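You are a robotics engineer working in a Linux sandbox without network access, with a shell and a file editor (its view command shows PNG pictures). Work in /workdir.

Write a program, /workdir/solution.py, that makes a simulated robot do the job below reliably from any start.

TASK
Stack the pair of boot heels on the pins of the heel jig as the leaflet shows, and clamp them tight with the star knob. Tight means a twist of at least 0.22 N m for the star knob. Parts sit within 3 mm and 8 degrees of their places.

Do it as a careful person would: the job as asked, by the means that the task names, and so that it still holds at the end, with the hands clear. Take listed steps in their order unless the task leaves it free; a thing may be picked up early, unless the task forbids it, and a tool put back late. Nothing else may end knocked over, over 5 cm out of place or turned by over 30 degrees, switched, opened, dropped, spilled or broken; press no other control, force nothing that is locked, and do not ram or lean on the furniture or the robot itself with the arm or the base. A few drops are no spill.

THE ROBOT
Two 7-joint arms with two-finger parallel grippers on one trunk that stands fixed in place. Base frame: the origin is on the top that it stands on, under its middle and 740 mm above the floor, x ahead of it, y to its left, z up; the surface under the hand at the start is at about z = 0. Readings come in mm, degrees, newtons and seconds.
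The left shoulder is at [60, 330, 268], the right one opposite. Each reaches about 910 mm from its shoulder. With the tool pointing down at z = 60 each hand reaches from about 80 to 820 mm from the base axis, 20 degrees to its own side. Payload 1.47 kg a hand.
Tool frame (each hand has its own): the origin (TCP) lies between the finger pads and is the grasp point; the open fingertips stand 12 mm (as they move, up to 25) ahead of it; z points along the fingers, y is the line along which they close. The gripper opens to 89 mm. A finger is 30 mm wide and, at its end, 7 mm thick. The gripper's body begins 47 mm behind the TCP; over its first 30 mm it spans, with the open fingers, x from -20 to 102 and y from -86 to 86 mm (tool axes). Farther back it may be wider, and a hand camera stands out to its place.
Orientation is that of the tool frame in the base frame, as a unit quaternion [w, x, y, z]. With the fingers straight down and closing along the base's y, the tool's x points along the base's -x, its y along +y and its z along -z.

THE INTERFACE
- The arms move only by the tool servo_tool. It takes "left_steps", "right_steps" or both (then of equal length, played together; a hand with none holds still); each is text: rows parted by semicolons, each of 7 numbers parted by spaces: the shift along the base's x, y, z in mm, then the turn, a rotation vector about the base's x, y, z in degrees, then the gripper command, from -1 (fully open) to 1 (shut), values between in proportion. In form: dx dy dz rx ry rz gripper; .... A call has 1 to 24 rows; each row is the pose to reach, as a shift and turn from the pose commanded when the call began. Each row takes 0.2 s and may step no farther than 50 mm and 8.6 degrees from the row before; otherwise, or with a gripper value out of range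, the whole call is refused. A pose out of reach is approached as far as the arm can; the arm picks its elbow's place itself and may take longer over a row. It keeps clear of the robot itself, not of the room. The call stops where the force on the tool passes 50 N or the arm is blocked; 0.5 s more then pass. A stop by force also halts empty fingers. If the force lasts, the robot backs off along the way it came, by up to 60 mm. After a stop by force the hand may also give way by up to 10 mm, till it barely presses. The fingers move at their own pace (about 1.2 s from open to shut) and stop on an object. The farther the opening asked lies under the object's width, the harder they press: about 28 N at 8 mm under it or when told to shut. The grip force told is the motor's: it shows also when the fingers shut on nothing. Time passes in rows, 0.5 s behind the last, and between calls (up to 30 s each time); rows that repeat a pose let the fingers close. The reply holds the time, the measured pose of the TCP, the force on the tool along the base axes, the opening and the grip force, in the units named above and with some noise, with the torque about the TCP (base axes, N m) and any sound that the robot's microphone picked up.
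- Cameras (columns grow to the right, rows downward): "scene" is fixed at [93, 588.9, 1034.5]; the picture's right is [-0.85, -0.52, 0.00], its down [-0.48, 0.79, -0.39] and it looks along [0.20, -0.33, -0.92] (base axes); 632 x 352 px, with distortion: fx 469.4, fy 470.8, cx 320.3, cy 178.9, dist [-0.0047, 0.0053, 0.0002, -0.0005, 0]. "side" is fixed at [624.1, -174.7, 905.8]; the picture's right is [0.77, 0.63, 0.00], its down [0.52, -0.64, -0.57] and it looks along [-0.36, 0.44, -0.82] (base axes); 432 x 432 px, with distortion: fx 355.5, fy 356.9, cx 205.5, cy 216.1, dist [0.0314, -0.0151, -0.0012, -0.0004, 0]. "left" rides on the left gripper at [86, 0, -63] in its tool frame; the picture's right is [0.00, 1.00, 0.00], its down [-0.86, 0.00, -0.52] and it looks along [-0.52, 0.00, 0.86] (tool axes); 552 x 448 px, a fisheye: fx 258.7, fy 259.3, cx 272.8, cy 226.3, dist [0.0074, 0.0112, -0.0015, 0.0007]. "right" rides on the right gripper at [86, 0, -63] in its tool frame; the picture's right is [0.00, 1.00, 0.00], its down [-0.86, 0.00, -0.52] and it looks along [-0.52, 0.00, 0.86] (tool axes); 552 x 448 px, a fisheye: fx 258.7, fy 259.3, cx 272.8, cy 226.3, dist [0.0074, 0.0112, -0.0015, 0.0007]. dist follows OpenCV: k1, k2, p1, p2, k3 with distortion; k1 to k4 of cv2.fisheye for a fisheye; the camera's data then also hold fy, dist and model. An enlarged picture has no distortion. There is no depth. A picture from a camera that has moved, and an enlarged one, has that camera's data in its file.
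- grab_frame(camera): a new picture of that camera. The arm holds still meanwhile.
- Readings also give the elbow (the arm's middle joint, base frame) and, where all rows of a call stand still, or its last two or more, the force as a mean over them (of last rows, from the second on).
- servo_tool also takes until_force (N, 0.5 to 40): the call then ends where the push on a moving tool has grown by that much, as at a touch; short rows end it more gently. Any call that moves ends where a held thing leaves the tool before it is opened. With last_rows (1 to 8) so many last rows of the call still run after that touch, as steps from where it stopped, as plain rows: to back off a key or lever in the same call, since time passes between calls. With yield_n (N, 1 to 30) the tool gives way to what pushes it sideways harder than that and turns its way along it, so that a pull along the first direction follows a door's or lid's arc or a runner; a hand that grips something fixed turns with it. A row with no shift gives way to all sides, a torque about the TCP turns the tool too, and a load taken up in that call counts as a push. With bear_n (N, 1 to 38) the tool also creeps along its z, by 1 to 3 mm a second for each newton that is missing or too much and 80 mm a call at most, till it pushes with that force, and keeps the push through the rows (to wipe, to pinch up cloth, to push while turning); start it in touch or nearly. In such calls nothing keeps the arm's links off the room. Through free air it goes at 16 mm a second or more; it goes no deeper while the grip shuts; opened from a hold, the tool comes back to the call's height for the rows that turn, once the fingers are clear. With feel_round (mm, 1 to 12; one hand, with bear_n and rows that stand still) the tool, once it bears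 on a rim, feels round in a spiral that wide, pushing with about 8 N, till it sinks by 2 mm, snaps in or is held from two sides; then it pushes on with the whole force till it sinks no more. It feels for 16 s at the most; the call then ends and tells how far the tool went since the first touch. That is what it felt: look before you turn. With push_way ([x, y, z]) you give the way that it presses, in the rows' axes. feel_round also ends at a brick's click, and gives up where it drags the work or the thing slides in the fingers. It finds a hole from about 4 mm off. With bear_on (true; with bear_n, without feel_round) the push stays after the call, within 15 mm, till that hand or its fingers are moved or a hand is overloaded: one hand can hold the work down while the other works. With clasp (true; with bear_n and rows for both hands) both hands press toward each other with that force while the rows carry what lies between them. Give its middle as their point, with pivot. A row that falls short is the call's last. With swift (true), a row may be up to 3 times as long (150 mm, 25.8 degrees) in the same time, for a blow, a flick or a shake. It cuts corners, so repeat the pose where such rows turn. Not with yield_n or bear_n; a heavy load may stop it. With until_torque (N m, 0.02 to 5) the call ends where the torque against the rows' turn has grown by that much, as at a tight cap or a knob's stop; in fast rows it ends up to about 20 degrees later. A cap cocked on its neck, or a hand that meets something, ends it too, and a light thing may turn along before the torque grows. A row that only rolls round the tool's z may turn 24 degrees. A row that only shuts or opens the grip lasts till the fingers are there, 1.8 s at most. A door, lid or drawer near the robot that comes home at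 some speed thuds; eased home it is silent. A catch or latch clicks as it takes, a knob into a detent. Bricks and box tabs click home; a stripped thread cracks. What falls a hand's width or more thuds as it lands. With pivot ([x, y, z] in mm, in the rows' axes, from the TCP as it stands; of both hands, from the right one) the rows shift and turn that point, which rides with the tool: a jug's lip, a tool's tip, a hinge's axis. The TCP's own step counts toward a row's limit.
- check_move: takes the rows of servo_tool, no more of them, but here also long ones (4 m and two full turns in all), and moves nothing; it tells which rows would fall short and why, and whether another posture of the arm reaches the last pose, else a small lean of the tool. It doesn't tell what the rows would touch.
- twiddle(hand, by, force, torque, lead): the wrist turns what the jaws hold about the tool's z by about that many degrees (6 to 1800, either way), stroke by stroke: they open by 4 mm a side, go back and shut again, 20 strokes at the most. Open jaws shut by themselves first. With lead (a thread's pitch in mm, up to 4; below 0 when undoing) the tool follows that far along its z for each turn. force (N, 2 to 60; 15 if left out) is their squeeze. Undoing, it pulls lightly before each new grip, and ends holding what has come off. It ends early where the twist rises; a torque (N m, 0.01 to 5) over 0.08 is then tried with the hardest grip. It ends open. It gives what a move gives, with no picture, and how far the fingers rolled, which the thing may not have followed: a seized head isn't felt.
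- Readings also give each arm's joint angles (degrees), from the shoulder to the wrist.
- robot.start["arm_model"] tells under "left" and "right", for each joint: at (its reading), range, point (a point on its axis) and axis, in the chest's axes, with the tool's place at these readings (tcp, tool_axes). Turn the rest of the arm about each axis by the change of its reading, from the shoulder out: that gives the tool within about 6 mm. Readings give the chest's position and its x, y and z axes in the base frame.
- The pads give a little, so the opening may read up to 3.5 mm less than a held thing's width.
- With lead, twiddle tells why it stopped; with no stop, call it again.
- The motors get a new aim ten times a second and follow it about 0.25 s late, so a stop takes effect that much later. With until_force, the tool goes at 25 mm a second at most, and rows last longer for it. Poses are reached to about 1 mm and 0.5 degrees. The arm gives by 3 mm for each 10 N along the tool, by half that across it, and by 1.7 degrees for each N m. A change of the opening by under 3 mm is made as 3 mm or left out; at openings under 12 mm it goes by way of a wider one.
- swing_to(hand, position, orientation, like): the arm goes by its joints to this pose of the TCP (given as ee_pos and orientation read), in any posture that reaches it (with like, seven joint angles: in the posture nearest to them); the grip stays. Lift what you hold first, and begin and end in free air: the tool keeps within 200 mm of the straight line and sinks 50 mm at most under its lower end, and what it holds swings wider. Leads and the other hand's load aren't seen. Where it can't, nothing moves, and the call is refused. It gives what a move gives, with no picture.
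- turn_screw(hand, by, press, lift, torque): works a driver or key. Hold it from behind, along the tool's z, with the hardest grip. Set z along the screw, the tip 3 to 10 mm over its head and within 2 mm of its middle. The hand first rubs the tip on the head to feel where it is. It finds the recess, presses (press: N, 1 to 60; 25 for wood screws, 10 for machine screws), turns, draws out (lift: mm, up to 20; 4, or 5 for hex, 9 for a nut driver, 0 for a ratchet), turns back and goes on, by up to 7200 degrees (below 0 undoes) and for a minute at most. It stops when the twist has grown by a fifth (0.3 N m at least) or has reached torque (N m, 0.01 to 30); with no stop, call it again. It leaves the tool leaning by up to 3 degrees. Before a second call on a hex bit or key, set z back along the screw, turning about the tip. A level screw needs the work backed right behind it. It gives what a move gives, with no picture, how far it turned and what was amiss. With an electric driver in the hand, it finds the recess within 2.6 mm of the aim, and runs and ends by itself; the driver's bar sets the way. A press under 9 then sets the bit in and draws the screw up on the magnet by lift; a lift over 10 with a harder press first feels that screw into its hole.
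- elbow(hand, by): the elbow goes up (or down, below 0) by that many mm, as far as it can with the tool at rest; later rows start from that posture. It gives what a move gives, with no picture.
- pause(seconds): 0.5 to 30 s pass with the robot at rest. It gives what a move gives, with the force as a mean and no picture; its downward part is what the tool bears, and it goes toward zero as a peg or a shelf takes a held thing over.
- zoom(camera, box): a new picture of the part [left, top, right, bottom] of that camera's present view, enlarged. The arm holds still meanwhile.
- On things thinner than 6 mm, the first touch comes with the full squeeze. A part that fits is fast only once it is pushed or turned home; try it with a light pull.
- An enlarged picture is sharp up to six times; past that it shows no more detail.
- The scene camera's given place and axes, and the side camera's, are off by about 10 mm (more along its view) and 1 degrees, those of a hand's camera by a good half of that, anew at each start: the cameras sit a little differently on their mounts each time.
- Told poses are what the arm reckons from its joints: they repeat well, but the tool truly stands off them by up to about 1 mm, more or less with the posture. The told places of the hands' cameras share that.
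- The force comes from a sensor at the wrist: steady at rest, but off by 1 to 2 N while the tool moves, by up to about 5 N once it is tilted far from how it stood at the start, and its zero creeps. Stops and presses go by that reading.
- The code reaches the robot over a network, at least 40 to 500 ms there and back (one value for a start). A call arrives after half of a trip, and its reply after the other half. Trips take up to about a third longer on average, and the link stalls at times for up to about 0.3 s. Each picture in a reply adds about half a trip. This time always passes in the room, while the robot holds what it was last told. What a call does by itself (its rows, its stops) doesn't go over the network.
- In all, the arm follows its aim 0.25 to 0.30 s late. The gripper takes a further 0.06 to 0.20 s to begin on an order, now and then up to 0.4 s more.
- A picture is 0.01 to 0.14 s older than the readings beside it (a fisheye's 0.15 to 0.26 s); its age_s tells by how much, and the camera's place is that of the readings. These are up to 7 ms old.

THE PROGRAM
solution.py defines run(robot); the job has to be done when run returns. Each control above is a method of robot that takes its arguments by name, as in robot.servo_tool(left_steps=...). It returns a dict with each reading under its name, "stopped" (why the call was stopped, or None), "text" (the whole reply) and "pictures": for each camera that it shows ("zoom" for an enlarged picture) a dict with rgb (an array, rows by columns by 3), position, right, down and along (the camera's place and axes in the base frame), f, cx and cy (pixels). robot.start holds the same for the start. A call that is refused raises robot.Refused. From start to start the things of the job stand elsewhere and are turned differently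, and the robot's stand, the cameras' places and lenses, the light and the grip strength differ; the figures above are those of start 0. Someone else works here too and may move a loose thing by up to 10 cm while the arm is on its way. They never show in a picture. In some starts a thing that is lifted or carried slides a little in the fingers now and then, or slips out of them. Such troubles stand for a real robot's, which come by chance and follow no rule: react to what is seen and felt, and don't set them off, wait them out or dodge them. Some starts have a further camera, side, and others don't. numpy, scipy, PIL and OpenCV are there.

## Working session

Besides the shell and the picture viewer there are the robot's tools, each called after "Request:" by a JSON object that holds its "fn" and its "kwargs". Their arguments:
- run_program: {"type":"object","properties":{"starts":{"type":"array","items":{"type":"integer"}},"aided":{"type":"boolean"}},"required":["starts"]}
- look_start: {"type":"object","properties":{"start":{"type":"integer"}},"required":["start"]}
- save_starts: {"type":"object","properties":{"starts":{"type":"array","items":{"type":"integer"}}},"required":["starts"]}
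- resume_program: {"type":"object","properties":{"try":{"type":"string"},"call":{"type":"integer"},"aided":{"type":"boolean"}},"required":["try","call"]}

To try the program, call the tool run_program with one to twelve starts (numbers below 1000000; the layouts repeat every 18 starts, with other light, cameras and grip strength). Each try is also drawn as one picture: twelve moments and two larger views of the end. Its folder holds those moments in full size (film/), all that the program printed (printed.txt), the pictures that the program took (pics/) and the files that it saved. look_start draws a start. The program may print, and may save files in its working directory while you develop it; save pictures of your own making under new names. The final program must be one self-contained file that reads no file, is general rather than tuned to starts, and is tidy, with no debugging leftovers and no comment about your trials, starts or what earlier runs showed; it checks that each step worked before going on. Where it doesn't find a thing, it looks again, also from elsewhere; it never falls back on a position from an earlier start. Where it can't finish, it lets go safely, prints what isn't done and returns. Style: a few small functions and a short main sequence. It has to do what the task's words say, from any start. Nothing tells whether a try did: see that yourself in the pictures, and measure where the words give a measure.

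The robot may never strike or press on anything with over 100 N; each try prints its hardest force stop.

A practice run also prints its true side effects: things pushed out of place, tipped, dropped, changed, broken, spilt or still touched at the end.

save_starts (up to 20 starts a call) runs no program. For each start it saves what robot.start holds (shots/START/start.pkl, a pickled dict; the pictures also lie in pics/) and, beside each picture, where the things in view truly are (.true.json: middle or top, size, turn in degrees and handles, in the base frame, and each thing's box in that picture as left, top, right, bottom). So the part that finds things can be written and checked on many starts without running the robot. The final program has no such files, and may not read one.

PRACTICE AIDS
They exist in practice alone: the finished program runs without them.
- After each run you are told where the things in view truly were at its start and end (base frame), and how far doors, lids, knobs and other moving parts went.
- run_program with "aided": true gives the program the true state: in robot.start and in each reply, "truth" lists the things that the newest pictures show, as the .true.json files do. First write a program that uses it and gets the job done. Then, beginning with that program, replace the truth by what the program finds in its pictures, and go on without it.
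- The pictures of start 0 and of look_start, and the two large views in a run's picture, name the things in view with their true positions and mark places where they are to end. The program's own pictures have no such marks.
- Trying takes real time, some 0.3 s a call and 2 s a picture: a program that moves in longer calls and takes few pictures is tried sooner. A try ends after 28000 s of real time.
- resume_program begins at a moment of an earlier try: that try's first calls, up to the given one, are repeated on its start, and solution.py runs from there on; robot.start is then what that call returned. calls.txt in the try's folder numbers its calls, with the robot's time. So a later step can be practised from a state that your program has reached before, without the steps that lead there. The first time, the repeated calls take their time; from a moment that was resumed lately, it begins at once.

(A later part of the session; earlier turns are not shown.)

```bash
cd /workdir && cat src/p1.py src/p2.py
```

```text
"""Stack two boot heels on the heel jig and clamp them with the star knob.

Lengths are in mm, angles in degrees. A pose is a 4 x 4 matrix in the base frame.
A part's own frame lies in the middle of its underside.
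"""
from collections import namedtuple
from contextlib import suppress
from dataclasses import dataclass
from itertools import combinations, product

import cv2
import numpy as np
from scipy import fft
from scipy.ndimage import gaussian_filter1d, maximum_filter
from scipy.optimize import least_squares
from scipy.spatial.transform import Rotation


class Trouble(Exception):
    """A step went wrong."""


class Missing(Trouble):
    """A thing shows nowhere, so that trying again is of no use."""


# ---------------------------------------------------------------- poses

def turn(rotation_vector):
    return Rotation.from_rotvec(rotation_vector, degrees=True).as_matrix()


def turn_between(a, b):
    """The rotation vector, in base axes, that takes pose a's axes to pose b's."""
    return Rotation.from_matrix(b[:3, :3] @ a[:3, :3].T).as_rotvec(degrees=True)


def frame(position, axes):
    pose = np.eye(4)
    pose[:3, :3], pose[:3, 3] = axes, position
    return pose


def at(x=0.0, y=0.0, z=0.0, yaw=0.0, pitch=0.0):
    return frame([x, y, z], turn([0, 0, yaw]) @ turn([0, pitch, 0]))


def pointing_down(x, y, z, heading, tilt=0.0):
    """A pose of the tool. The hand's camera stands out towards the heading, and a tilt leans it that way."""
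    return at(x, y, z, heading, tilt) @ np.diag([1.0, -1, -1, 1])


def nudged(pose, step):
    """The pose after a shift and a turn (six numbers) along its own axes."""
    return pose @ frame(step[:3], turn(step[3:6]))


def at_height(pose, z):
    return at(z=z - pose[2, 3]) @ pose


def levelled(pose, z):
    return at(pose[0, 3], pose[1, 3], z, yaw_of(pose))


def carry(pose, points):
    return np.asarray(points, float) @ pose[:3, :3].T + pose[:3, 3]


def yaw_of(pose):
    return np.degrees(np.arctan2(pose[1, 0], pose[0, 0]))


def lean_of(pose):
    return np.degrees(np.arccos(min(1.0, abs(pose[2, 2]))))


def has_fallen(pose):
    return pose[2, 2] < 0.75


def apart(a, b):
    """The level distance between two poses."""
    return np.linalg.norm(a[:2, 3] - b[:2, 3])


def wrap(angle, period=360.0):
    return (angle + period / 2) % period - period / 2


# ---------------------------------------------------------------- shapes

def contour(corners, spacing=1.5):
    """Evenly spaced points round a polygon, with their outward normals (rows: x, y, nx, ny)."""
    corners = np.vstack([corners, corners[:1]])
    sides = np.diff(corners, axis=0)
    lengths = np.linalg.norm(sides, axis=1)
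    run = np.r_[0, np.cumsum(lengths)]
    along = np.arange(spacing / 2, run[-1], spacing)
    k = np.searchsorted(run, along) - 1
    way = sides[k] / lengths[k, None]
    return np.c_[corners[k] + way * (along - run[k])[:, None], way[:, 1], -way[:, 0]]


def arc(x, y, radius, start=0, end=357, count=120):
    angle = np.radians(np.linspace(start, end, count))
    return np.c_[x + radius * np.cos(angle), y + radius * np.sin(angle)]


def heel_rim(half):
    """A heel's outline: round at the back, its straight breast towards +x."""
    breast = [[29, 1 - half], [31, 3 - half], [31, half - 3], [29, half - 1]]
    return contour(np.vstack([arc(-3, 0, half, 90, 270), breast]))


def bores(*circles):
    return np.vstack([np.zeros((0, 4))] + [contour(arc(*c), 1.0) for c in circles])


TILTS = (0, 6, 12, 17, 21, 26)
Grip = namedtuple("Grip", "width x y heading tilts", defaults=(0, 0, 0, TILTS))    # x, y: where the part is taken


@dataclass(frozen=True, eq=False)
class Part:
    name: str
    rim: np.ndarray       # the outline of its top face
    holes: np.ndarray
    height: float
    wall: float           # how far its side reaches down from the top face
    rest: float           # the height of its underside where it is laid out
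    symmetry: float       # it looks the same after this turn
    colour: tuple         # ranges of log(red / green), log(green / blue) and log(light) against the table
    grips: tuple = ()     # the first is the usual one; the others serve where it has no room
    grip_z: float = 0.0   # how far down the fingers reach
    give: float = 0.0     # the share of its width by which a grip may narrow it
    grain: float = 2.0    # how finely the table is searched for it


def lift(name, half, height, colour, give=0.0):
    """A layer of the heel. It is taken close to its breast, where the fingers pass the stud, or else end to end."""
    grips = (Grip(2 * half - 1, 22.5), *(Grip(half + 33, 14 - half / 2, y, 90) for y in (0, -11, 11)))
    return Part(name, heel_rim(half), bores((-14, 0, 2.9), (14, 0, 2.9)), height, height, 21, 360, colour,
                grips, grip_z=-4, give=give)


ANY, GREY = (-9, 9), (-0.13, 0.13)
DARK = (GREY, GREY, (-9, -0.55))
LIFTS = (lift("rubber top piece", 26.5, 7, DARK, give=0.05),
         lift("dark leather lift", 27.0, 6, ((0.26, 0.6), (0.05, 0.5), (-9, -0.1))),
         lift("pale leather lift", 27.5, 6, ((0.06, 0.26), (0.18, 0.55), (-0.6, 9))),
         lift("fibre seat lift", 28.0, 6, ((0.6, 1.6), (-0.1, 0.5), ANY)))
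PLATE = Part("press plate", contour(np.array([[78, -26], [78, 26], [-78, 26], [-78, -26]]), 2.5),
             bores((0, 0, 4.8), *[(x, y, 3.6) for x in (-43, 43) for y in (-14, 14)]),
             8, 8, 14, 180, ((-1, -0.12), (-1, -0.12), ANY), tuple(Grip(52, x) for x in (0, -60, 60)), grip_z=-6)
SPACER = Part("brass spacer", contour(arc(0, 0, 12), 1.0), bores((0, 0, 4.5)),
              10, 10, 0, 30, ((-0.1, 0.45), (0.2, 2), ANY), (Grip(24, tilts=(*TILTS, -50)),), grip_z=1)
KNOB = Part("star knob", contour(arc(0, 0, 20.3 + 2.7 * np.cos(np.radians(np.arange(120) * 18))), 1.0),
            bores(), 27, 12.7, 0, 60, (GREY, GREY, ANY), (Grip(40.5),), grip_z=7)
HUB = Part("star knob's hub", contour(arc(0, 0, 10), 1.0), bores((0, 0, 4)), 14.3, 14.3, 0, 30, KNOB.colour)

Fall = namedtuple("Fall", "look leans")    # a fallen part's rough look from any side, and the leans at which it rests
FALLS = {KNOB: Fall(Part("dark lump", contour(arc(0, 0, 19)), bores(), 15, 0, 0, 15, DARK, grain=4), (54, 90, 180)),
         SPACER: Fall(Part("brass lump", contour(arc(0, 0, 10)), bores(), 12, 0, 0, 15, SPACER.colour), (90,))}

HEEL_Y = {"right": -43.0, "left": 43.0}
JIG_TOP, PIN_TOP, SPACER_TOP, STUD_TOP = 12.0, 43.0, 55.0, 67.5
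LEAD_IN, PITCH = 6.0, 1.25    # the knob slips this far onto the stud before its thread begins
TIGHT = 0.42                  # N m: the twist aimed at; well over the 0.22 asked for, as its reading is noisy
PRINT = Part("printed heel outline", heel_rim(29.45), bores(), 0, 0, JIG_TOP, 360, (GREY, GREY, ANY))
JIG = Part("heel jig", np.vstack([PRINT.rim + [0, y, 0, 0] for y in HEEL_Y.values()]), bores(),
           0, 0, JIG_TOP, 360, (GREY, GREY, (-0.6, 9)))


# ---------------------------------------------------------------- seeing

Sighting = namedtuple("Sighting", "score pose view")


def best_first(sightings):
    return sorted(sightings, key=lambda sighting: -sighting.score)


class View:
    """A picture and the camera that took it. mount corrects the camera's told place."""

    def __init__(self, picture, mount=np.zeros(6), tool=None, opening=None):
        self.lens, self.mount, self.tool, self.opening = picture, mount, tool, opening
        self.told = frame(picture["position"], np.c_[picture["right"], picture["down"], picture["along"]])
        self.image = np.log(picture["rgb"].astype(np.float32) + 6)

    @property
    def eye(self):
        return nudged(self.told, self.mount)[:3, 3]

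    def pixels(self, points, mount=None):
        camera, lens = nudged(self.told, self.mount if mount is None else mount), self.lens
        local = (points - camera[:3, 3]) @ camera[:3, :3]
        ray = local[..., :2] / np.maximum(local[..., 2:], 1e-3)
        r = np.linalg.norm(ray, axis=-1, keepdims=True) + 1e-9
        if lens.get("model") == "fisheye":
            angle = np.arctan(r)
            ray = ray * angle * np.polyval([*lens["dist"][::-1], 1], angle ** 2) / r
        elif "dist" in lens:
            ray = ray * np.polyval([*lens["dist"][1::-1], 1], np.minimum(r, 1.2) ** 2)
        return ray * [lens["f"], lens.get("fy", lens["f"])] + [lens["cx"] - 0.5, lens["cy"] - 0.5]

    def shows(self, points):
        """Which points lie in the picture and clear of the fingers."""
        pixel = self.pixels(points)
        inside = ((pixel > 3) & (pixel < np.array(self.image.shape[1::-1]) - 4)).all(-1)
        if self.lens.get("model") == "fisheye":
            inside &= np.linalg.norm(pixel - [self.lens["cx"], self.lens["cy"]], axis=-1) < 1.05 * self.lens["f"]
        if self.tool is not None:
            covered = np.zeros(self.image.shape[:2], np.uint8)
            for box in finger_boxes(self.opening, margin=1.0):
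                corners = self.pixels(carry(self.tool, box)).clip(-9999, 9999)
                cv2.fillConvexPoly(covered, cv2.convexHull(corners.round().astype(np.int32)), 1)
            inside &= sample(covered, pixel) == 0
        return inside


def fingertip(opening):
    """How far the fingertips stand ahead of the TCP; they swing on links."""
    return np.sqrt(54 ** 2 - (opening / 2 - 9.5) ** 2) - 28.8


def finger_boxes(opening, margin):
    """The corners of each finger's pad and knuckle in the tool frame."""
    tip, face = fingertip(opening), opening / 2
    spans = [((face - margin, face + 9 + margin), (tip - 45, tip + margin)),
             ((face + 3, face + 15 + margin), (tip - 45, tip - 7)),
             ((face - 3, face + 45), (tip - 75, tip - 40))]
    return [[[x, sign * y, z] for x in (-15 - margin, 15 + margin) for y in ys for z in zs]
            for sign in (-1, 1) for ys, zs in spans]


def sample(image, pixels):
    grid = pixels.reshape(-1, pixels.shape[-2], 2).astype(np.float32)
    values = cv2.remap(image, grid, None, cv2.INTER_LINEAR, borderMode=cv2.BORDER_REPLICATE)
    return values.reshape(pixels.shape[:-1] + image.shape[2:])


def edge_field(image, blur):
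    """The edges' directions as doubled angles, of length near one where an edge is clear."""
    smooth = cv2.GaussianBlur(image, (0, 0), 0.8)
    gx, gy = (cv2.Sobel(smooth, cv2.CV_32F, *order, scale=1 / 8) for order in ((1, 0), (0, 1)))
    field = np.dstack([(gx * gx - gy * gy).mean(2), (2 * gx * gy).mean(2), (gx * gx + gy * gy).mean(2)])
    field = field[..., :2] / (field[..., 2:] + 0.025 ** 2)
    return cv2.GaussianBlur(field, (0, 0), blur)


def doubled(normals):
    x, y = normals[..., 0], normals[..., 1]
    return np.stack([x * x - y * y, 2 * x * y], -1)


def colour_of(logs):
    return np.concatenate([-np.diff(logs, axis=-1), logs.mean(-1, keepdims=True)], -1)


def table_colour(view):
    """The commonest colour among the picture's lighter pixels."""
    colours = colour_of(view.image[::4, ::4].reshape(-1, 3))
    colours = colours[colours[:, 2] > np.percentile(colours[:, 2], 35)]
    grey = np.median(colours, 0)
    for width in (0.12, 0.08, 0.05):
        grey = np.median(colours[np.linalg.norm(colours[:, :2] - grey[:2], axis=1) < width], 0)
    return grey


def ring(part, pose, margin, z):
    """Points that run round the part, at a margin outside its rim and at height z on it."""
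    return carry(pose, np.c_[part.rim[:, :2] + margin * part.rim[:, 2:], np.full(len(part.rim), z)])


def stands_out(view, part, pose):
    """Whether the part's top differs from what lies round it, as the inside of a printed outline does not."""
    inside, outside = (sample(view.image, view.pixels(ring(part, pose, side, part.height))) for side in (-2.5, 2.5))
    return np.percentile(np.linalg.norm(inside - outside, axis=1), 35) > 0.2


def has_colour(view, part, pose, grey):
    """Whether most of the part's top face has its colour."""
    inside = np.hstack([ring(part, pose, margin, part.height) for margin in (-3, -5.5)]).reshape(-1, 3)
    colours = colour_of(sample(view.image, view.pixels(inside)))
    sectors = np.array([np.median(sector, 0) for sector in np.array_split(colours - grey, 6)])
    low, high = np.array(part.colour).T
    return ((low < sectors) & (sectors < high)).all(1).sum() >= 4


def spot(view, part, area):
    """Where the part's shape and colour show, lying flat in area (x0, y0, x1, y1)."""
    z, cell = part.rest, part.grain
    xs, ys = np.arange(area[0], area[2], cell), np.arange(area[1], area[3], cell)
    ground = np.dstack([*np.meshgrid(xs, ys), np.full((len(ys), len(xs)), z + part.height)])
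    field = edge_field(sample(view.image, view.pixels(ground)), 0.7) * view.shows(ground)[..., None]
    radius = np.linalg.norm(part.rim[:, :2], axis=1).max() / cell
    size = [fft.next_fast_len(n + int(radius) + 2) for n in field.shape[:2]]
    spectrum = fft.fft2((field @ [1, 1j]).astype(np.complex64), size)
    yaws, scores = np.arange(0, part.symmetry, min(15, 90 / radius)), []
    edges = np.vstack([part.rim, part.holes, part.holes]) if part is SPACER else part.rim
    for yaw in yaws:
        axes = turn([0, 0, yaw])[:2, :2]
        cells = (edges[:, :2] @ axes.T / cell).round().astype(int)
        kernel = np.zeros(size, np.complex64)
        np.add.at(kernel, (cells[:, 1], cells[:, 0]), doubled(edges[:, 2:] @ axes.T) @ [1, 1j] / len(cells))
        scores.append(fft.ifft2(spectrum * fft.fft2(kernel).conj()).real[:len(ys), :len(xs)].copy())
    best, which, grey = np.max(scores, 0), np.argmax(scores, 0), table_colour(view)
    peaks = np.argwhere((best == maximum_filter(best, int(min(radius, 30 / cell)))) & (best > 0.35))
    found = [Sighting(best[r, c], at(xs[c], ys[r], z, yaws[which[r, c]]), view) for r, c in peaks]
    return best_first(s for s in found if has_colour(view, part, s.pose, grey))


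def visible_edges(view, pieces, pose):
    """Points and directions, in the pose's frame, along the edges of pieces (part, offset) that show."""
    points, ways, printed = [], [], []
    for part, offset in pieces:
        eye = carry(np.linalg.inv(pose @ offset), view.eye)
        near, far = sorted((part.height, part.height - part.wall), key=lambda z: abs(eye[2] - z))
        facing = ((eye[:2] - part.rim[:, :2]) * part.rim[:, 2:]).sum(1) * part.wall > 1.5 * abs(eye[2] - near)
        for curve, z in ((part.rim, near), (part.holes, near), (part.rim[facing], far)):
            points.append(carry(offset, np.c_[curve[:, :2], np.full(len(curve), z)]))
            ways.append(np.c_[-curve[:, 3], curve[:, 2], np.zeros(len(curve))] @ offset[:3, :3].T)
            printed += [part.wall == 0] * len(curve)
    points, ways = np.vstack(points), np.vstack(ways)
    keep = view.shows(carry(pose, points))
    if keep.sum() < 20:
        raise Trouble(f"the {pieces[0][0].name} is out of view")
    return points[keep], ways[keep], np.array(printed)[keep]


def project_edges(view, pose, points, ways):
    """The edge points' pixels, their normals in the picture, and the pixels to a millimetre."""
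    pixel = view.pixels(carry(pose, points))
    way = view.pixels(carry(pose, points + 0.1 * ways)) - pixel
    normal = way[:, ::-1] * [1, -1] / (np.linalg.norm(way, axis=1, keepdims=True) + 1e-9)
    return pixel, normal, 10 * np.percentile(np.linalg.norm(way, axis=1), 80)


def match_edges(view, pieces, pose, reach):
    """For each edge point, the pixel of the clearest edge (or printed line) within reach of it."""
    points, ways, printed = visible_edges(view, pieces, pose)
    pixel, normal, scale = project_edges(view, pose, points, ways)
    span = reach * scale + 1
    steps = np.arange(-span - 5, span + 5, 0.5)
    across = pixel[:, None] + steps[:, None] * normal[:, None]
    along = (normal[:, ::-1] * [1, -1])[:, None]
    profile = np.mean([sample(view.image, across + k * along) for k in (-2, -1, 0, 1, 2)], 0)
    width = max(1.6, 0.6 * scale)
    strength = np.where(printed[:, None], gaussian_filter1d(profile.mean(2), width, order=2) * width,
                        np.linalg.norm(gaussian_filter1d(profile, 2.4, axis=1, order=1), axis=2))
    peak = np.where(abs(steps) <= span, strength * np.exp(-0.5 * (steps / span) ** 2), -1).argmax(1)
    before, top, after = (strength[np.arange(len(peak)), peak + k] for k in (-1, 0, 1))
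    offset = steps[peak] + 0.25 * (after - before) / np.maximum(2 * top - before - after, 1e-6)
    clear = (top >= before) & (top >= after) & (top > 0.004)
    return points, pixel + (offset * clear)[:, None] * normal, normal * (clear / scale)[:, None]


def misfit(view, pose, match, mount=None):
    points, pixel, normal = match
    return ((view.pixels(carry(pose, points), mount) - pixel) * normal).sum(1)


def edge_on(view, part, pose, slope=0.1):
    """Whether the part's top would show as hardly more than a line, so that any straight edge suits the pose."""
    eye = carry(np.linalg.inv(pose), view.eye) - [0, 0, part.height]
    return abs(eye[2]) < slope * np.linalg.norm(eye)


def fit(view, pieces, pose, doubt):
    """Draw the pieces onto the picture's edges; the score is the share of the edges that were met.

    doubt: how far each of the pose's six numbers may be off, then by what share length and width may."""
    def posed(step):
        return nudged(pose, step * doubt) @ np.diag([*(1 + step * doubt)[6:], 1, 1])

    step, doubt = np.zeros(8), np.r_[doubt, 0, 0][:8]
    for reach in (2.5, 1.5, 1.0, 0.6):
        match = match_edges(view, pieces, posed(step), reach)
        step = least_squares(lambda s: np.r_[misfit(view, posed(s), match), 0.15 * s], step,
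                             loss=robust(len(match[0]), reach / 4), max_nfev=12).x
    match = match_edges(view, pieces, posed(step), 1.5)
    met = (abs(misfit(view, posed(step), match)) < 0.4) & match[2].any(1)
    pose = nudged(pose, step * doubt)
    return Sighting(0.0 if edge_on(view, pieces[0][0], pose) else met.mean(), pose, view)


def grid(x, y, z, z_step=6.0):
    """Shifts of up to x, y and z either way."""
    spans = (np.arange(-(far // step), far // step + 1) * step for far, step in ((x, 1.5), (y, 1.5), (z, z_step)))
    return np.reshape(np.meshgrid(*spans), (3, -1)).T


def locate(view, pieces, poses, shifts, doubt):
    """Try each of the poses with each of the shifts, and fit the pieces at the few that suit the edges best."""
    shrink = min(1.0, 1.5 / project_edges(view, poses[0], *visible_edges(view, pieces, poses[0])[:2])[2])
    field = edge_field(cv2.resize(view.image, None, fx=shrink, fy=shrink, interpolation=cv2.INTER_AREA), 1.0)
    ranked = []
    for pose in poses:
        points, ways, _ = (column[::2] for column in visible_edges(view, pieces, pose))
        normals = doubled(project_edges(view, pose, points, ways)[1])
        pixels = view.pixels(carry(pose, points) + shifts[:, None])
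        scores = (sample(field, (pixels + 0.5) * shrink - 0.5) * normals).mean((1, 2))
        ranked.append(Sighting(scores.max(), at(*shifts[scores.argmax()]) @ pose, view))
    return best_first(fit(view, pieces, s.pose, doubt) for s in best_first(ranked)[:2 + len(poses) // 20])[0]


def robust(count, width):
    """A loss that forgives outliers among the first count residuals and is square for the rest."""
    def loss(z):
        soft = np.where(np.arange(len(z)) < count, 1 / width ** 2, 1e-9)
        u = 1 + z * soft
        return np.array([np.log1p(z * soft) / soft, 1 / u, -soft / u ** 2])
    return loss


def alone(part):
    return [(part, np.eye(4))]
```

```bash
cd /workdir && cat src/p3.py src/p4.py
```

```text
# ---------------------------------------------------------------- moving

FULL_OPENING = 88.9
CRUISE = 118.0    # the TCP's height on the way: what it holds then clears the stud
WRIST, CAMERA = [0, 0, -247], [[108, -25, -64], [108, 25, -64]]    # in the tool's frame; the camera's outer corners
BODY_BOX = list(product((-55, 45), (-50, 50), (-250, -85)))
CAMERA_BOX = list(product((60, 108), (-25, 25), (-110, -47)))
MAST = [(x, y, z) for x, y, z in product(range(-40, 80, 13), (-28, -9, 9, 28), range(20, 300, 15))
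        if z < 115 or x < 78 - z / 4]    # points in the post that stands between the arms


def gap(a, b):
    """How far two poses of the tool differ; a degree counts as 2 mm."""
    return max(np.linalg.norm(a[:3, 3] - b[:3, 3]), 2 * np.linalg.norm(turn_between(a, b)))


def distances(tool, boxes, points):
    """How far each point lies from the nearest of the boxes, which ride with the tool."""
    local, boxes = carry(np.linalg.inv(tool), points)[:, None], np.array(boxes)
    return np.linalg.norm(np.maximum(boxes.min(1) - local, local - boxes.max(1)).clip(0), axis=-1).min(1)


def overlap(tool, boxes, points, margin):
    """A measure of how many of the points come within the margin of the boxes, and how far."""
    return np.sqrt((margin - distances(tool, boxes, points)).clip(0).sum())


def mast_overlap(tool, boxes):
    """How much the mast is in the way of the boxes as the tool comes down to this pose."""
    return np.linalg.norm([overlap(at(z=up) @ tool, boxes, MAST, 12) for up in (0, 45, 90)])


class Hand:
    """An arm with its gripper and its camera."""

    def __init__(self, robot, side):
        self.robot, self.side = robot, side
        self.shoulder = np.add(robot.start["arm_model"][side]["point"][0], robot.start["chest position"])
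        self.other = None           # the robot's other hand
        self.mount = np.zeros(6)    # the camera's error, found by calibrate
        self.jig = None             # the jig's pose as this arm reckons it
        self.fence = np.inf         # beyond this x stands the leaflet: there the hand only goes to and fro
        self.grip = -1.0
        self.source = None          # the tool's pose where it took what it holds
        self.read(robot.start)
        self.first_view = View(robot.start["pictures"][side], self.mount, self.pose, self.opening)

    def read(self, reply):
        w, x, y, z = reply[f"{self.side}_orientation"]
        self.pose = frame(reply[f"{self.side}_ee_pos"], Rotation.from_quat([x, y, z, w]).as_matrix())
        self.opening = reply[f"{self.side}_grip_width"]
        self.moment = np.array(reply[f"{self.side}_moment"])
        return reply

    def look(self, points=None):
        """The camera's whole picture, or an enlarged one round the points."""
        if points is None:
            picture = self.robot.grab_frame(camera=self.side)["pictures"][self.side]
        else:
            self.read(self.robot.pause(seconds=0.5))
            pixels = self.first_view.pixels(carry(self.first_view.tool @ np.linalg.inv(self.pose), points))
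            size = np.array(self.first_view.image.shape[1::-1])
            half = np.clip(np.ptp(pixels, axis=0).max() / 2, 46, size.min() / 2 - 1)
            middle = np.clip((pixels.min(0) + pixels.max(0)) / 2, half, size - half)
            box = [int(v) for v in (*(middle - half), *(middle + half))]
            picture = self.robot.zoom(camera=self.side, box=box)["pictures"]["zoom"]
        return View(picture, self.mount, self.pose, self.opening)

    def bearing(self, pose):
        x, y = pose[:2, 3] - self.shoulder[:2]
        return np.degrees(np.arctan2(y, x))

    def radius(self, pose):
        return np.linalg.norm(pose[:2, 3] - self.shoulder[:2])

    def roll(self, pose):
        """How far the wrist's last joint stands from the middle of its range at this pose."""
        return wrap(yaw_of(pose) - self.bearing(pose))

    def kept_within(self, pose, nearest, farthest=np.inf):
        radius = self.radius(pose)
        return at(*(pose[:2, 3] - self.shoulder[:2]) * (np.clip(radius, nearest, farthest) / radius - 1)) @ pose

    def reaches(self, pose):
        """Whether the arm, neither folded up nor stretched, takes this pose."""
        line = carry(pose, WRIST) - self.shoulder
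        along = line @ pose[:3, 2]
        return 150 < np.hypot(along, np.sqrt(line @ line - along ** 2) - 76) < 630 and abs(self.roll(pose)) < 160

    def route(self, start, goal, step=40.0):
        """Poses on the straight way, but round the shoulder, and turning the way that the wrist can."""
        spin = self.roll(goal) - self.roll(start) + self.bearing(goal) - self.bearing(start)
        lean, shift = turn_between(at(yaw=spin) @ start, goal), goal[:3, 3] - start[:3, 3]
        count = int(max(np.linalg.norm(shift) / step, (abs(spin) + np.linalg.norm(lean)) / 7.5)) + 1
        nearest = min(230, self.radius(start), self.radius(goal))
        return [self.kept_within(frame(start[:3, 3] + t * shift, turn(t * lean) @ turn([0, 0, t * spin])
                                       @ start[:3, :3]), nearest) for t in np.arange(1, count + 1) / count]

    def rows(self, poses):
        steps = [(*(pose[:3, 3] - self.pose[:3, 3]), *turn_between(self.pose, pose), self.grip) for pose in poses]
        return {f"{self.side}_steps": ";".join(" ".join(f"{v:.3f}" for v in step) for step in steps)}

    def play(self, poses, **options):
        """Go through the poses; tells why the arm stopped, if it did."""
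        return self.read(self.robot.servo_tool(**self.rows(poses), **options))["stopped"]

    def go(self, goal, within=2.0):
        """Move through free air."""
        for _ in range(4):
            if gap(self.pose, goal) < within:
                return
            poses = self.route(self.pose, goal, step=32)[:22]
            stopped = self.play(poses + poses[-1:])
            if stopped:
                raise Trouble(f"the {self.side} arm stopped: {stopped}")
        if gap(self.pose, goal) > 12:
            raise Trouble(f"the {self.side} arm fell short")

    def feel(self, goal, force):
        """Move slowly till the goal or a touch; tells how much of the way is left."""
        step = max(4, np.linalg.norm(self.pose[:3, 3] - goal[:3, 3]) / 23)
        self.play(self.route(self.pose, goal, step)[:24], until_force=force)
        return np.linalg.norm(self.pose[:3, 3] - goal[:3, 3])

    def set_opening(self, opening):
        self.grip = float(np.clip(1 - 2 * opening / FULL_OPENING, -1, 1))
        self.play([self.pose] * 2)

    def raised(self, pose):
        """The pose at cruising height: straight above, or aslant where the other arm's column stands close.

        A leaning hand cruises higher, as its fingers dip when it swings upright."""
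        extra = 140 * (1 + pose[2, 2])
        return self.other.kept_within(at_height(pose, max(pose[2, 3], CRUISE + extra)), 160 + extra)

    def waypoints(self, goal):
        """Up, back behind the fence, across, and forward to above the goal."""
        up, over = self.raised(self.pose), self.raised(goal)
        return [up, *(at(x=min(0, self.fence - pose[0, 3])) @ pose for pose in (up, over)), over]

    def swing(self, goal, posture):
        """Go by the joints to near this posture; straight moves let the elbow drift out to the walls."""
        x, y, z, w = Rotation.from_matrix(goal[:3, :3]).as_quat().tolist()
        with suppress(self.robot.Refused):
            reply = self.robot.swing_to(hand=self.side, position=goal[:3, 3].tolist(), orientation=[w, x, y, z],
                                        like=[float(angle) for angle in posture])
            if self.read(reply)["stopped"]:
                raise Trouble(f"the {self.side} arm stopped: {reply['stopped']}")

    def travel(self, goal, posture=None):
        """Go to above the goal; in straight lines if the hand holds something."""
        up, back, across, over = self.waypoints(goal)
        self.go(up)
        self.go(back)
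        if self.grip < 1 and gap(self.pose, across) > 30:
            mirror = 1 if self.side == "right" else -1
            elbow_up = [mirror * self.bearing(across) - 12, 0, 12, 130, 0, 60, -mirror * self.roll(across)]
            self.swing(across, posture or elbow_up)
        self.go(across)
        self.go(over)

    def can_get_to(self, goal):
        stops = [self.pose, *self.waypoints(goal), goal @ at(z=-20), goal]
        poses = [pose for a, b in zip(stops, stops[1:]) if gap(a, b) > 2 for pose in self.route(a, b)[::-4][::-1]]
        return "short" not in self.robot.check_move(**self.rows(poses[-24:] or [goal]))["text"]

    def view_from(self, pose, points=None):
        """Take a picture between the wide open fingers, from as near to the pose as the arm gets with ease."""
        self.travel(self.kept_within(pose, 250, 76 + np.sqrt(610 ** 2 - (pose[2, 3] - 21) ** 2)))
        if self.grip > -1:
            self.set_opening(FULL_OPENING)
        return self.look(points)

    def park(self):
        """Get out of the other arm's way, with the elbow turned in."""
        self.travel(pointing_down(self.shoulder[0] + 300, self.shoulder[1], 520, 0), [-30, -24, 18, 88, 8, 112, 18])


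# ---------------------------------------------------------------- finding things

SURVEY = {"right": ((-100, -90), (-330, -90), (-330, 90), (-100, 90), (130, 90), (250, 90, -25), (160, -60)),
          "left": ((330, 90), (400, 10), (330, -50))}    # the hand's y, heading and any tilt for each picture
BENCH_LEFT = 360.0    # so far to the left of the jig the hand keeps clear of the wall


class Bench:
    """The hands, and what is known of the work."""

    def __init__(self, robot):
        self.hands = [Hand(robot, "right"), Hand(robot, "left")]
        self.hands[0].other, self.hands[1].other = self.hands[::-1]
        self.at_work = self.hands[1]
        self.views = {}     # each hand's survey, while it is up to date
        self.surveys = 0
        self.jig = None
        self.placed = []    # (part, its pose in the jig's frame)
        self.homes = {}     # where each kind of part was first taken from
        self.rejected = []  # for the part in hand: where it seemed to lie but did not,
        self.failed = []    # the tool's poses at which it could not be taken,
        self.mishaps = []   # and those at which something went wrong

    def uppermost(self):
        """What shows on the jig: the plate, or else each heel's top layer or printed outline."""
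        tops = {}
        for part, seat in [(PRINT, at(0, y, JIG_TOP)) for y in HEEL_Y.values()] + self.placed:
            if part is PLATE:
                return [(part, seat)]
            tops[round(seat[1, 3])] = (part, seat)
        return list(tops.values())


def take(bench, hand):
    """Make this hand the one at work."""
    if hand is not bench.at_work:
        bench.at_work.park()
        bench.at_work = hand
    if hand.jig is None and bench.jig is not None:
        calibrate(hand, bench.uppermost(), bench.jig)


def survey(bench):
    """Take pictures over the table: with the right hand, then with the left, then anew from other places."""
    if len(bench.views) == 2:
        bench.views.clear()
    hand = bench.hands[len(bench.views)]
    bench.surveys += hand.side == "right"
    x = (380, 330, 280)[bench.surveys % 3]
    poses = [pointing_down(x, y, 290, *turns) for y, *turns in SURVEY[hand.side]
             if hand.side == "right" or y < bench.jig[1, 3] + BENCH_LEFT]
    if poses:
        take(bench, hand)
    bench.views[hand.side] = [hand.view_from(pose) for pose in poses]


def sightings(views, part):
    return best_first(s for view in views
                      for s in spot(view, part, (-40, view.eye[1] - 400, 680, view.eye[1] + 400))[:6])


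def crossing(a, b, part):
    """The part's pose where the lines of sight of two sightings cross, and by how much they miss."""
    eyes = np.array([a.view.eye, b.view.eye])
    rays = np.array([carry(s.pose, [0, 0, part.height]) for s in (a, b)]) - eyes
    ends = eyes + rays * np.linalg.lstsq(np.c_[rays[0], -rays[1]], eyes[1] - eyes[0], rcond=None)[0][:, None]
    x, y, z = ends.mean(0)
    return at(x, y, z - part.height, yaw_of(a.pose)), np.linalg.norm(ends[0] - ends[1])


def candidates(views, part):
    """The places at which two views agree that the part lies, the surest first."""
    agreed = []
    for a, b in combinations(sightings(views, part), 2):
        if (apart(a.pose, b.pose) < 50 and np.linalg.norm(a.view.eye - b.view.eye) > 70
                and abs(wrap(yaw_of(a.pose) - yaw_of(b.pose), part.symmetry)) < 16):
            pose, miss = crossing(a, b, part)
            if miss < 6 and -14 < pose[2, 3] < 48:
                laid_out = -13 < pose[2, 3] - part.rest < 9
                agreed.append(Sighting((a.score + b.score) / 2 + 0.15 * laid_out, a.pose if laid_out else pose, a.view))
    agreed = best_first(agreed)
    return [s for k, s in enumerate(agreed) if all(apart(s.pose, t.pose) > 20 for t in agreed[:k])]


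def extent(pieces, pose, margin):
    """Points round the pieces, to frame a picture."""
    return np.vstack([ring(part, pose @ offset, margin, z) for part, offset in pieces for z in (0, part.height)])


def reconcile(matches, jig):
    """The camera's error and the jig's pose that best suit all the matches (view, its matched edges)."""
    def misfits(v):
        edges = [misfit(view, jig @ at(v[6], v[7], yaw=v[8]), match, v[:6]) for view, match in matches]
        return np.concatenate([*edges, v[:6] * [0.05, 0.05, 0.05, 0.4, 0.4, 0.4]])

    found = least_squares(misfits, np.zeros(9)).x
    found = least_squares(misfits, found, loss=robust(sum(len(match[0]) for _, match in matches), 0.15))
    if np.median(abs(found.fun)) > 0.3:
        raise Trouble("the views of the heel jig do not agree")
    return found.x[:6], jig @ at(*found.x[6:8], yaw=found.x[8])


def calibrate(hand, pieces, jig):
    """Find the camera's error and the jig's pose together, from views of the jig all round."""
    hand.mount[:] = 0
    matches, unclear = [], 0
    for x, y, z, heading in ((0, 0, 280, 0), (0, -30, 150, 80), (0, 55, 125, 0), (0, -55, 125, 0), (0, 30, 150, -60)):
        view = hand.view_from(jig @ pointing_down(x, y, z, heading), extent(pieces, jig, 25))
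        seen = locate(view, pieces, [jig @ at(yaw=yaw) for yaw in (0, -3, 3)], grid(24, 24, 8, 8), (5, 5, 5, 1, 1, 2))
        if seen.score > 0.5:
            matches.append((view, match_edges(view, pieces, seen.pose, 0.6)))
            hand.mount[:], jig = reconcile(matches, jig)
        elif unclear or len(matches) < 2:
            raise Trouble("the heel jig does not show clearly")
        else:
            unclear += 1
    hand.jig = jig


def find_jig(bench):
    hand = bench.hands[0]
    for _ in range(3):
        bench.views.clear()
        with suppress(Trouble):
            survey(bench)
        for sighting in sightings(bench.views.get("right", []), JIG)[:3]:
            with suppress(Trouble):
                calibrate(hand, bench.uppermost(), levelled(sighting.pose, 0))
                bench.jig = hand.jig
                for each in bench.hands:
                    each.fence = bench.jig[0, 3] + 100
                return
    raise Missing("the heel jig was not found")


def fallen_poses(bench, part, place):
    """Sightings of the part on its side or its back at this place, from close views on four sides."""
    hand = bench.hands[int(bench.hands[0].radius(place) > 560)]
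    take(bench, hand)
    x, y = np.minimum(place[:2, 3], bench.jig[:2, 3] + [140, BENCH_LEFT - 100])
    views, found = [], []
    for roll in (-150, -90, 90, 150):
        viewpoint = at(x, y, yaw=hand.bearing(place) + roll) @ pointing_down(30, 0, 130, 0, 15)
        with suppress(Trouble):
            if not mast_overlap(viewpoint, [BODY_BOX, CAMERA_BOX]):
                views.append(hand.view_from(viewpoint, extent(alone(KNOB), place, 14)))
    for view, lean in product(views, FALLS[part].leans):
        pieces = alone(part) + alone(HUB) * (part is KNOB and lean >= 90)
        poses = [place @ at(z=13, yaw=way, pitch=lean) @ at(z=-0.55 * part.height, yaw=30) for way in range(0, 360, 12)]
        with suppress(Trouble):
            found.append(locate(view, pieces, poses, grid(15, 15, 12), (4, 4, 4, 6, 6, 6)))
    return best_first(s for s in found
                      if s.score > 0.65 and has_fallen(s.pose) and not edge_on(s.view, part, s.pose, 0.2))


def lumps(bench, part, views):
    """Places at or near a mishap where the part may have landed otherwise than flat."""
    if part not in FALLS or not bench.mishaps:
        return []
    near = [s.pose for s in candidates(views, FALLS[part].look) if any(apart(s.pose, m) < 200 for m in bench.mishaps)]
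    return near[:3] + [at(*bench.mishaps[-1][:2, 3])]


def find(bench, part, seat):
    """The part's likeliest place. A heel's layers come from the board on that heel's side."""
    taken = [bench.jig @ pose for other, pose in bench.placed if other is part]
    for attempt in range(7):
        if attempt or not bench.views:
            survey(bench)
        views, sure = sum(bench.views.values(), []), attempt < 2
        for seen in candidates(views, part):
            own_side = (seen.pose[1, 3] - bench.jig[1, 3]) * seat[1, 3] >= 0 or seen.pose[2, 3] != part.rest
            if (seen.score > (0.72 if sure else 0.5) and (own_side or not sure)
                    and all(apart(seen.pose, pose) > 15 for pose in taken + bench.rejected)):
                return seen
        for place in lumps(bench, part, views):
            for seen in fallen_poses(bench, part, place):
                return seen
    raise Missing(f"the {part.name} was not found")


def examine(hand, part, pose, reach):
    """The part's exact pose from an enlarged picture, if it lies within reach of this one, flat or tipped."""
    view, shifts = hand.look(extent(alone(part), pose, reach + 4)), grid(reach, reach, reach)
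    seen = locate(view, alone(part), [pose @ at(yaw=yaw) for yaw in (0, -4, 4)], shifts, (3, 3, 4, 3, 3, 3))
    if seen.score < 0.8:
        poses = [levelled(pose, pose[2, 3]) @ at(yaw=way, pitch=lean) @ at(yaw=yaw - way)
                 for lean in (7, 15, 23, 31) for way in range(0, 360, 30) for yaw in (-7, 0, 7)]
        tipped = locate(view, alone(part), poses, shifts, (4, 4, 5, 6, 6, 6))
        tipped = fit(view, alone(part), tipped.pose, (4, 4, 5, 6, 6, 6))
        seen = tipped if tipped.score > max(seen.score + 0.1, 0.65) else seen
    if seen.score < 0.62:
        raise Trouble(f"the {part.name} is not where it was seen")
    return seen.pose if lean_of(seen.pose) > 4 else levelled(seen.pose, seen.pose[2, 3])
```

```bash
cd /workdir && cat src/p5.py
```

```text
# ---------------------------------------------------------------- choosing a grip

Plan = namedtuple("Plan", "cost hand width hold seat")    # hold: the tool's pose in the part's frame


def holds(part, grip):
    """The tool's poses on the part for this grip: every heading that suits it, upright or tilted.

    The spacer is so low that tilted fingertips take it towards their lower corners."""
    for heading, tilt in product(grip.heading + np.arange(0, 360, min(part.symmetry, 180)), grip.tilts):
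        aside = np.clip(0.4 * tilt, -15, 15) if part is SPACER else 0
        z = part.grip_z + (15 - abs(aside)) * np.sin(np.radians(tilt))
        yield pointing_down(grip.x, grip.y, z, heading, tilt) @ at(x=-aside, z=-fingertip(grip.width))


def clears_stud(tool, width):
    """Whether the fingers, at this pose in the jig's frame, can let go without touching the stud."""
    stud = [[0, 0, z] for z in np.linspace(JIG_TOP, STUD_TOP, 12)]
    return distances(tool, finger_boxes(width + 6, margin=0), stud).min() > 4.5


def crowding(seen, part, width, hold):
    """The share of the room beside the part, where the fingers go, that shows edges of other things."""
    view = seen.view
    edges = np.linalg.norm(edge_field(view.image, 1.0), axis=2)
    outline = view.pixels(extent(alone(part), seen.pose, 5))
    cv2.fillConvexPoly(edges, cv2.convexHull(outline.round().astype(np.int32)), 0)
    room = [[x, side * (width / 2 + y), 5] for x in range(-18, 19, 3) for y in range(0, 25, 3) for side in (-1, 1)]
    return (sample(edges, view.pixels(carry(seen.pose @ levelled(hold, 0), room))) > 0.5).mean()


def neighbours(bench, part, pose):
    """Points on the other layers that rise above a lift which has landed among them."""
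    views = sum(bench.views.values(), []) if bench.mishaps and part in LIFTS else []
    near = [extent(alone(other), s.pose, margin) for other in LIFTS for s in candidates(views, other)
            for margin in (0, -10) if s.score > 0.65 and 20 < apart(s.pose, pose) < 110]
    points = np.vstack([np.zeros((0, 3)), *near])
    return points[points[:, 2] > pose[2, 3] + 4]


def hazards(bench, tool, width):
    """What speaks against a pose of the tool: the stud, the leaning leaflet, the columns, the mast, past failures."""
    camera_clear = carry(tool, CAMERA)[:, 2].min() >= 35 and not mast_overlap(tool, [CAMERA_BOX])
    if not camera_clear or not clears_stud(np.linalg.inv(bench.jig) @ tool, width):
        return np.inf
    fingers = finger_boxes(width + 12, margin=0)
    corners = carry(tool, np.vstack([*fingers, CAMERA, WRIST]))
    cost = max(0, (corners[:, 0] - 0.55 * corners[:, 2]).max() - bench.jig[0, 3] - 150)
    cost += sum(max(0, 235 - hand.radius(tool @ at(*WRIST))) for hand in bench.hands)
    alike = [abs(wrap(yaw_of(tool) - yaw_of(other), 180)) < 20 and apart(tool, other) < 18 for other in bench.failed]
    return cost + 15 * mast_overlap(tool, [*fingers, BODY_BOX]) + 150 * sum(alike)


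def drawbacks(bench, part, seen, grip, hold, others):
    """What speaks against a hold: hazards, tilt, and things that lie close by, such as the points of others."""
    tool = seen.pose @ hold
    cost = hazards(bench, tool, grip.width) + 20 * overlap(tool, finger_boxes(grip.width + 12, margin=0), others, 5)
    cost += 100 * (grip != part.grips[0]) + (lean_of(hold) + lean_of(tool)) * (0.5 if part in LIFTS else 1.5)
    return cost + (20 * (abs(yaw_of(hold)) > 135) if part in LIFTS else 200 * crowding(seen, part, grip.width, hold))


def plans(bench, part, seen, seat):
    """All the ways to bring the part to its seat."""
    found, others = [], neighbours(bench, part, seen.pose)
    for grip, hold in ((grip, hold) for grip in part.grips for hold in holds(part, grip)):
        tool, cost = seen.pose @ hold, drawbacks(bench, part, seen, grip, hold, others)
        seats = [seat @ at(yaw=yaw) for yaw in np.arange(0, 360, part.symmetry)]
        seats = [pose for pose in seats if clears_stud(pose @ hold, grip.width)]
        for hand in bench.hands:
            usable = [pose for pose in seats if hand.reaches(bench.jig @ pose @ hold)]
            if usable and cost < np.inf and hand.reaches(tool) and hand.reaches(hand.raised(tool)):
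                best = min(usable, key=lambda pose: abs(hand.roll(bench.jig @ pose @ hold)))
                roll = abs(hand.roll(tool)) + abs(hand.roll(bench.jig @ best @ hold))
                found.append(Plan(cost + roll / 60 + 19 * (hand.side == "left"), hand, grip.width, hold, best))
    return found


def fallen_holds(part, pose):
    """The width to grip and the tool's poses that take a fallen part, with the camera on the side of its top."""
    if pose[2, 2] < -0.7:    # the knob on its back: by its hub, to be tipped over any two of its lobes
        width, point = np.ptp(HUB.rim[:, 0]), carry(pose, [0, 0, 6])
        ways = product(yaw_of(pose) + np.arange(30, 390, 60), [26])
    else:
        width, point = np.ptp(part.rim[:, 0]), carry(pose, [0, 0, part.height - part.wall / 2]) - [0, 0, 6]
        ways = product([np.degrees(np.arctan2(pose[1, 2], pose[0, 2]))], [0, -20])
    return width, [pointing_down(*point, heading, tilt) @ at(z=-fingertip(width)) for heading, tilt in ways]


def turning_plans(bench, part, pose):
    """All the ways to turn a fallen part towards upright and set it down where it came from."""
    (width, takings), home, found = fallen_holds(part, pose), bench.homes.get(part, pose), []
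    for hand, taking, heading in product(bench.hands, takings, range(0, 360, 45)):
        putting = pointing_down(*home[:2, 3], 8, heading, -54) @ at(z=-fingertip(width))
        cost = sum(hazards(bench, tool, width) + abs(hand.roll(tool)) / 20 for tool in (taking, putting))
        cost += lean_of(taking) + max(0, 170 - carry(putting, WRIST)[0]) + 19 * (hand.side == "left")
        if cost < np.inf and all(hand.reaches(at(z=up) @ tool) for tool in (taking, putting) for up in (0, 90)):
            hold = np.linalg.inv(pose) @ taking
            found.append(Plan(cost, hand, width, hold, np.linalg.inv(bench.jig) @ putting @ np.linalg.inv(hold)))
    return found


def choose(bench, part, pose, options):
    """The best of the plans that the arm can follow; its hand is then at work, open and above the part."""
    for plan in sorted(options, key=lambda plan: plan.cost):
        take(bench, plan.hand)
        if abs(plan.hand.opening - plan.width - 12) > 2:
            plan.hand.set_opening(plan.width + 12)
        if plan.hand.can_get_to(pose @ plan.hold):
            plan.hand.travel(pose @ plan.hold)
            return plan
    bench.rejected.append(pose)
    raise Trouble(f"the {part.name} is out of reach")


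# ---------------------------------------------------------------- taking and placing

def grasp(part, pose, plan):
    """Close the fingers on the part; gives its pose in the tool's frame.

    The fingertips move ahead as they shut, so the hand feels for the ground below its hold and draws back."""
    hand, hold = plan.hand, plan.hold
    rise = part.height + 10 + fingertip(plan.width) - hold[2, 3]
    above = hold @ at(z=rise / hold[2, 2])    # drawn back along the fingers
    hand.go(hand.raised(pose @ above))
    if hand.feel(pose @ above, force=6) > 3:
        raise Trouble(f"something is in the way above the {part.name}")
    pose = examine(hand, part, pose, 3)
    hand.go(pose @ above, within=0.6)
    if hand.feel(pose @ at(z=-3) @ hold, force=5) + part.grip_z > part.height - 1:
        raise Trouble(f"something is in the way beside the {part.name}")
    hand.go(at(*3 * pose[:3, 2]) @ hand.pose)
    hand.set_opening(0)
    hand.source = hand.pose
    if abs(hand.opening - plan.width) > 4:
        raise Trouble(f"the fingers missed the {part.name}")
    return np.linalg.inv(hand.pose) @ pose


def turn_up(bench, part, pose):
    """Take a fallen part, turn it towards upright as far as the hand can lean, and set it down again."""
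    plan = choose(bench, part, pose, turning_plans(bench, part, pose))
    hand, taking, putting = plan.hand, pose @ plan.hold, bench.jig @ plan.seat @ plan.hold
    bench.failed.append(taking)
    if hand.feel(taking, force=5) > 6:
        raise Trouble(f"something is in the way beside the {part.name}")
    hand.set_opening(0)
    hand.source = hand.pose
    if hand.opening < plan.width / 2:
        raise Trouble(f"the fingers missed the {part.name}")
    bench.failed[-1] = putting
    hand.travel(putting)
    if hand.feel(putting, force=4) > 35:
        raise Trouble(f"the {part.name} could not be set down")
    let_go(hand)
    bench.failed.clear()
    bench.rejected.clear()


def fetch(bench, part, seat):
    """Find the part and take it; gives the plan and the part's pose in the tool's frame."""
    seen = find(bench, part, seat)
    if has_fallen(seen.pose):
        turn_up(bench, part, seen.pose)
        raise Trouble(f"the {part.name} had fallen over")
    for reach in (12, 6):    # a part that lies tipped or out of order needs a second plan
        plan = choose(bench, part, seen.pose, plans(bench, part, seen, seat))
        bench.rejected.append(seen.pose)
        seen = seen._replace(pose=examine(plan.hand, part, seen.pose, reach))
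        bench.rejected.pop()
        if lean_of(seen.pose) < 1 and abs(seen.pose[2, 3] - part.rest) < 5:
            break
    bench.failed.append(seen.pose @ plan.hold)
    held = grasp(part, seen.pose, plan)
    bench.failed.pop()
    bench.homes.setdefault(part, seen.pose)
    return plan, held


def let_go(hand):
    if hand.grip == 1:
        hand.set_opening(hand.opening + 7)
    hand.go(hand.raised(hand.pose))


def put_back(hand):
    """Set down what the hand still holds where it took it, and get clear."""
    hand.read(hand.robot.pause(seconds=1.5))
    if hand.grip == 1 and hand.opening > 3 and gap(hand.pose, hand.source) > 3:
        with suppress(Trouble):
            hand.travel(hand.source)
            hand.feel(hand.source, force=8)
    with suppress(Trouble):
        let_go(hand)


def look_in_hand(hand, part, held):
    """The part's pose in the tool's frame: it may have slid, and rubber is narrower in the grip."""
    view, tips = hand.look(extent(alone(part), hand.pose @ held, 12)), at(z=fingertip(hand.opening) - 6)
    doubt = (3, 3, 3, 4, 4, 2, *part.give * held[1, :2])
    poses = [hand.pose @ tips @ at(pitch=pitch) @ np.linalg.inv(tips) @ held for pitch in range(-12, 13, 3)]
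    poses = [pose for pose in poses if not edge_on(view, part, pose)]
    slid = locate(view, alone(part), poses, grid(9, 0, 7.5, 1.5) @ hand.pose[:3, :3].T, doubt)
    seen = best_first([fit(view, alone(part), hand.pose @ held, doubt), slid])[0]
    if seen.score < 0.5:
        raise Trouble(f"the {part.name} does not show between the fingers")
    return np.linalg.inv(hand.pose) @ seen.pose


def sight_jig(bench, hand):
    """The jig's pose as the camera sees it from here, which takes the arm's own error out."""
    pieces = bench.uppermost()
    seen = fit(hand.look(extent(pieces, hand.jig, 6)), pieces, hand.jig, (2, 2, 2, 0.3, 0.3, 1))
    return levelled(seen.pose, seen.pose[2, 3]) if seen.score > 0.5 else hand.jig


def lowered(hand, held, pose):
    """The tool's pose that sets the part down at pose, or as low as the fingertips allow."""
    tool = pose @ np.linalg.inv(held)
    tips = carry(tool, [[x, 0, fingertip(hand.opening)] for x in (-15, 15)])[:, 2].min()
    return at(z=max(0, pose[2, 3] + 0.6 - tips)) @ tool


def thread_on(bench, hand, part, held, seat):
    """Lower the part over the pins or the stud, down to its seat."""
    entry = PIN_TOP if part in LIFTS else STUD_TOP
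    caught = PIN_TOP + 4 if part is PLATE else entry - 3
    over = hand.jig @ seat @ np.linalg.inv(held)
    hand.travel(next((at(x) @ over for x in (-90, 90) if part is PLATE and hand.reaches(at(x) @ over)), over))
    jig = sight_jig(bench, hand)
    hand.travel(over)
    for _ in range(3):
        hand.go(jig @ at_height(seat, entry + 12) @ np.linalg.inv(held))
        held = look_in_hand(hand, part, held)
        if not clears_stud(seat @ np.linalg.inv(held), hand.opening):
            raise Trouble(f"the {part.name} has slid in the fingers")
        hand.go(jig @ at_height(seat, entry + 3) @ np.linalg.inv(held), within=0.3)
        hand.feel(lowered(hand, held, jig @ seat), force=8)
        if (np.linalg.inv(jig) @ hand.pose @ held)[2, 3] > caught and hand.opening > 3:
            hand.play([hand.pose] * 2, bear_n=8, feel_round=4, push_way=[0, 0, -1])
        if (np.linalg.inv(jig) @ hand.pose @ held)[2, 3] < caught:
            return
    raise Trouble(f"the {part.name} does not go down")


def is_seated(part, plan):
    """Whether the part shows in its seat, from where the hand let go or else from a second place."""
    hand, pose = plan.hand, plan.hand.jig @ plan.seat
    for viewpoint in (pose @ plan.hold, hand.jig @ pointing_down(-20, plan.seat[1, 3], 150, 0)):
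        hand.travel(viewpoint)
        view = hand.look(extent(alone(part), pose, 8))
        seen = fit(view, alone(part), pose, (1, 1, 1, 0.5, 0.5, 2, *part.give * plan.hold[:2, 1]))
        in_place = apart(seen.pose, pose) < 2.5 and abs(seen.pose[2, 3] - pose[2, 3]) < 3
        itself = has_colour(view, part, seen.pose, table_colour(hand.first_view))    # and not the layer below
        if seen.score > 0.5 and in_place and itself and stands_out(view, part, seen.pose):
            return True
    return False


def stack(bench, part, seat):
    """Bring the part to its seat; after a mishap, look for it anew. Gives the plan that did it."""
    bench.rejected, bench.failed, bench.mishaps, plan = [], [], [], None
    for _ in range(16):
        try:
            plan, held = fetch(bench, part, seat)
            thread_on(bench, plan.hand, part, held, plan.seat)
            let_go(plan.hand)
        except Missing:
            raise
        except Trouble as trouble:
            print(f"Looking again: {trouble}.")
            bench.mishaps.append(bench.at_work.pose)
            put_back(bench.at_work)
        if plan and plan.hand is bench.at_work and is_seated(part, plan):
            bench.placed.append((part, plan.seat))
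            return plan
        bench.views.clear()
    raise Trouble(f"the {part.name} could not be put in its place")


# ---------------------------------------------------------------- clamping

def tighten(hand):
    """Turn the knob on in small steps till it resists enough; tells whether it does."""
    unloaded, twists = hand.moment[2], []
    hand.set_opening(0)
    while len(twists) < 5 or np.median(twists[-5:]) < TIGHT and len(twists) < 25:
        hand.play([hand.pose @ at(yaw=1.5)] * 3, until_torque=0.8)
        twists.append(hand.moment[2] - unloaded)
    hand.set_opening(hand.opening + 20)
    return np.median(twists[-5:]) >= TIGHT


def clamp(plan):
    """Screw the knob, which sits on the stud, down onto the spacer till it is tight."""
    hand, grip = plan.hand, KNOB.grips[0]._replace(tilts=[0])
    yaw = yaw_of(examine(hand, KNOB, hand.jig @ plan.seat, 3)) - yaw_of(hand.jig)
    knob = hand.jig @ at(z=plan.seat[2, 3], yaw=yaw)
    hold = min(holds(KNOB, grip), key=lambda hold: abs(hand.roll(knob @ hold)))
    hand.set_opening(grip.width + 20)
    hand.travel(knob @ hold)
    hand.feel(knob @ hold, force=6)
    for _ in range(7):
        reply = hand.read(hand.robot.twiddle(hand=hand.side, by=1800, lead=PITCH, torque=TIGHT))
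        if reply["stopped"] and tighten(hand):
            break
    else:
        raise Trouble("the star knob did not come tight")
    yaw = yaw_of(np.linalg.inv(hand.jig) @ hand.pose @ np.linalg.inv(hold))
    let_go(hand)
    if not is_seated(KNOB, plan._replace(hold=hold, seat=at(z=SPACER_TOP, yaw=yaw))):
        raise Trouble("the star knob is stiff, but does not show down on the spacer")


def run(robot):
    bench = Bench(robot)
    steps, z = [], JIG_TOP
    for part in LIFTS:
        steps += [(part, at(0, y, z)) for y in HEEL_Y.values()]
        z += part.height
    steps += [(PLATE, at(z=z, yaw=90)), (SPACER, at(z=z + PLATE.height)), (KNOB, at(z=STUD_TOP - LEAD_IN))]
    try:
        find_jig(bench)
        for part, seat in steps:
            plan = stack(bench, part, seat)
        clamp(plan)
        print("Both heels are stacked and clamped tight.")
    except (Trouble, robot.Refused) as trouble:
        undone = [f"put on the {part.name}" for part, _ in steps[len(bench.placed):]] + ["tighten the star knob"]
        print(f"Stopped: {trouble}. Still to do: {', '.join(undone)}.")
    with suppress(Trouble, robot.Refused):
        put_back(bench.at_work)
        bench.at_work.park()
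```

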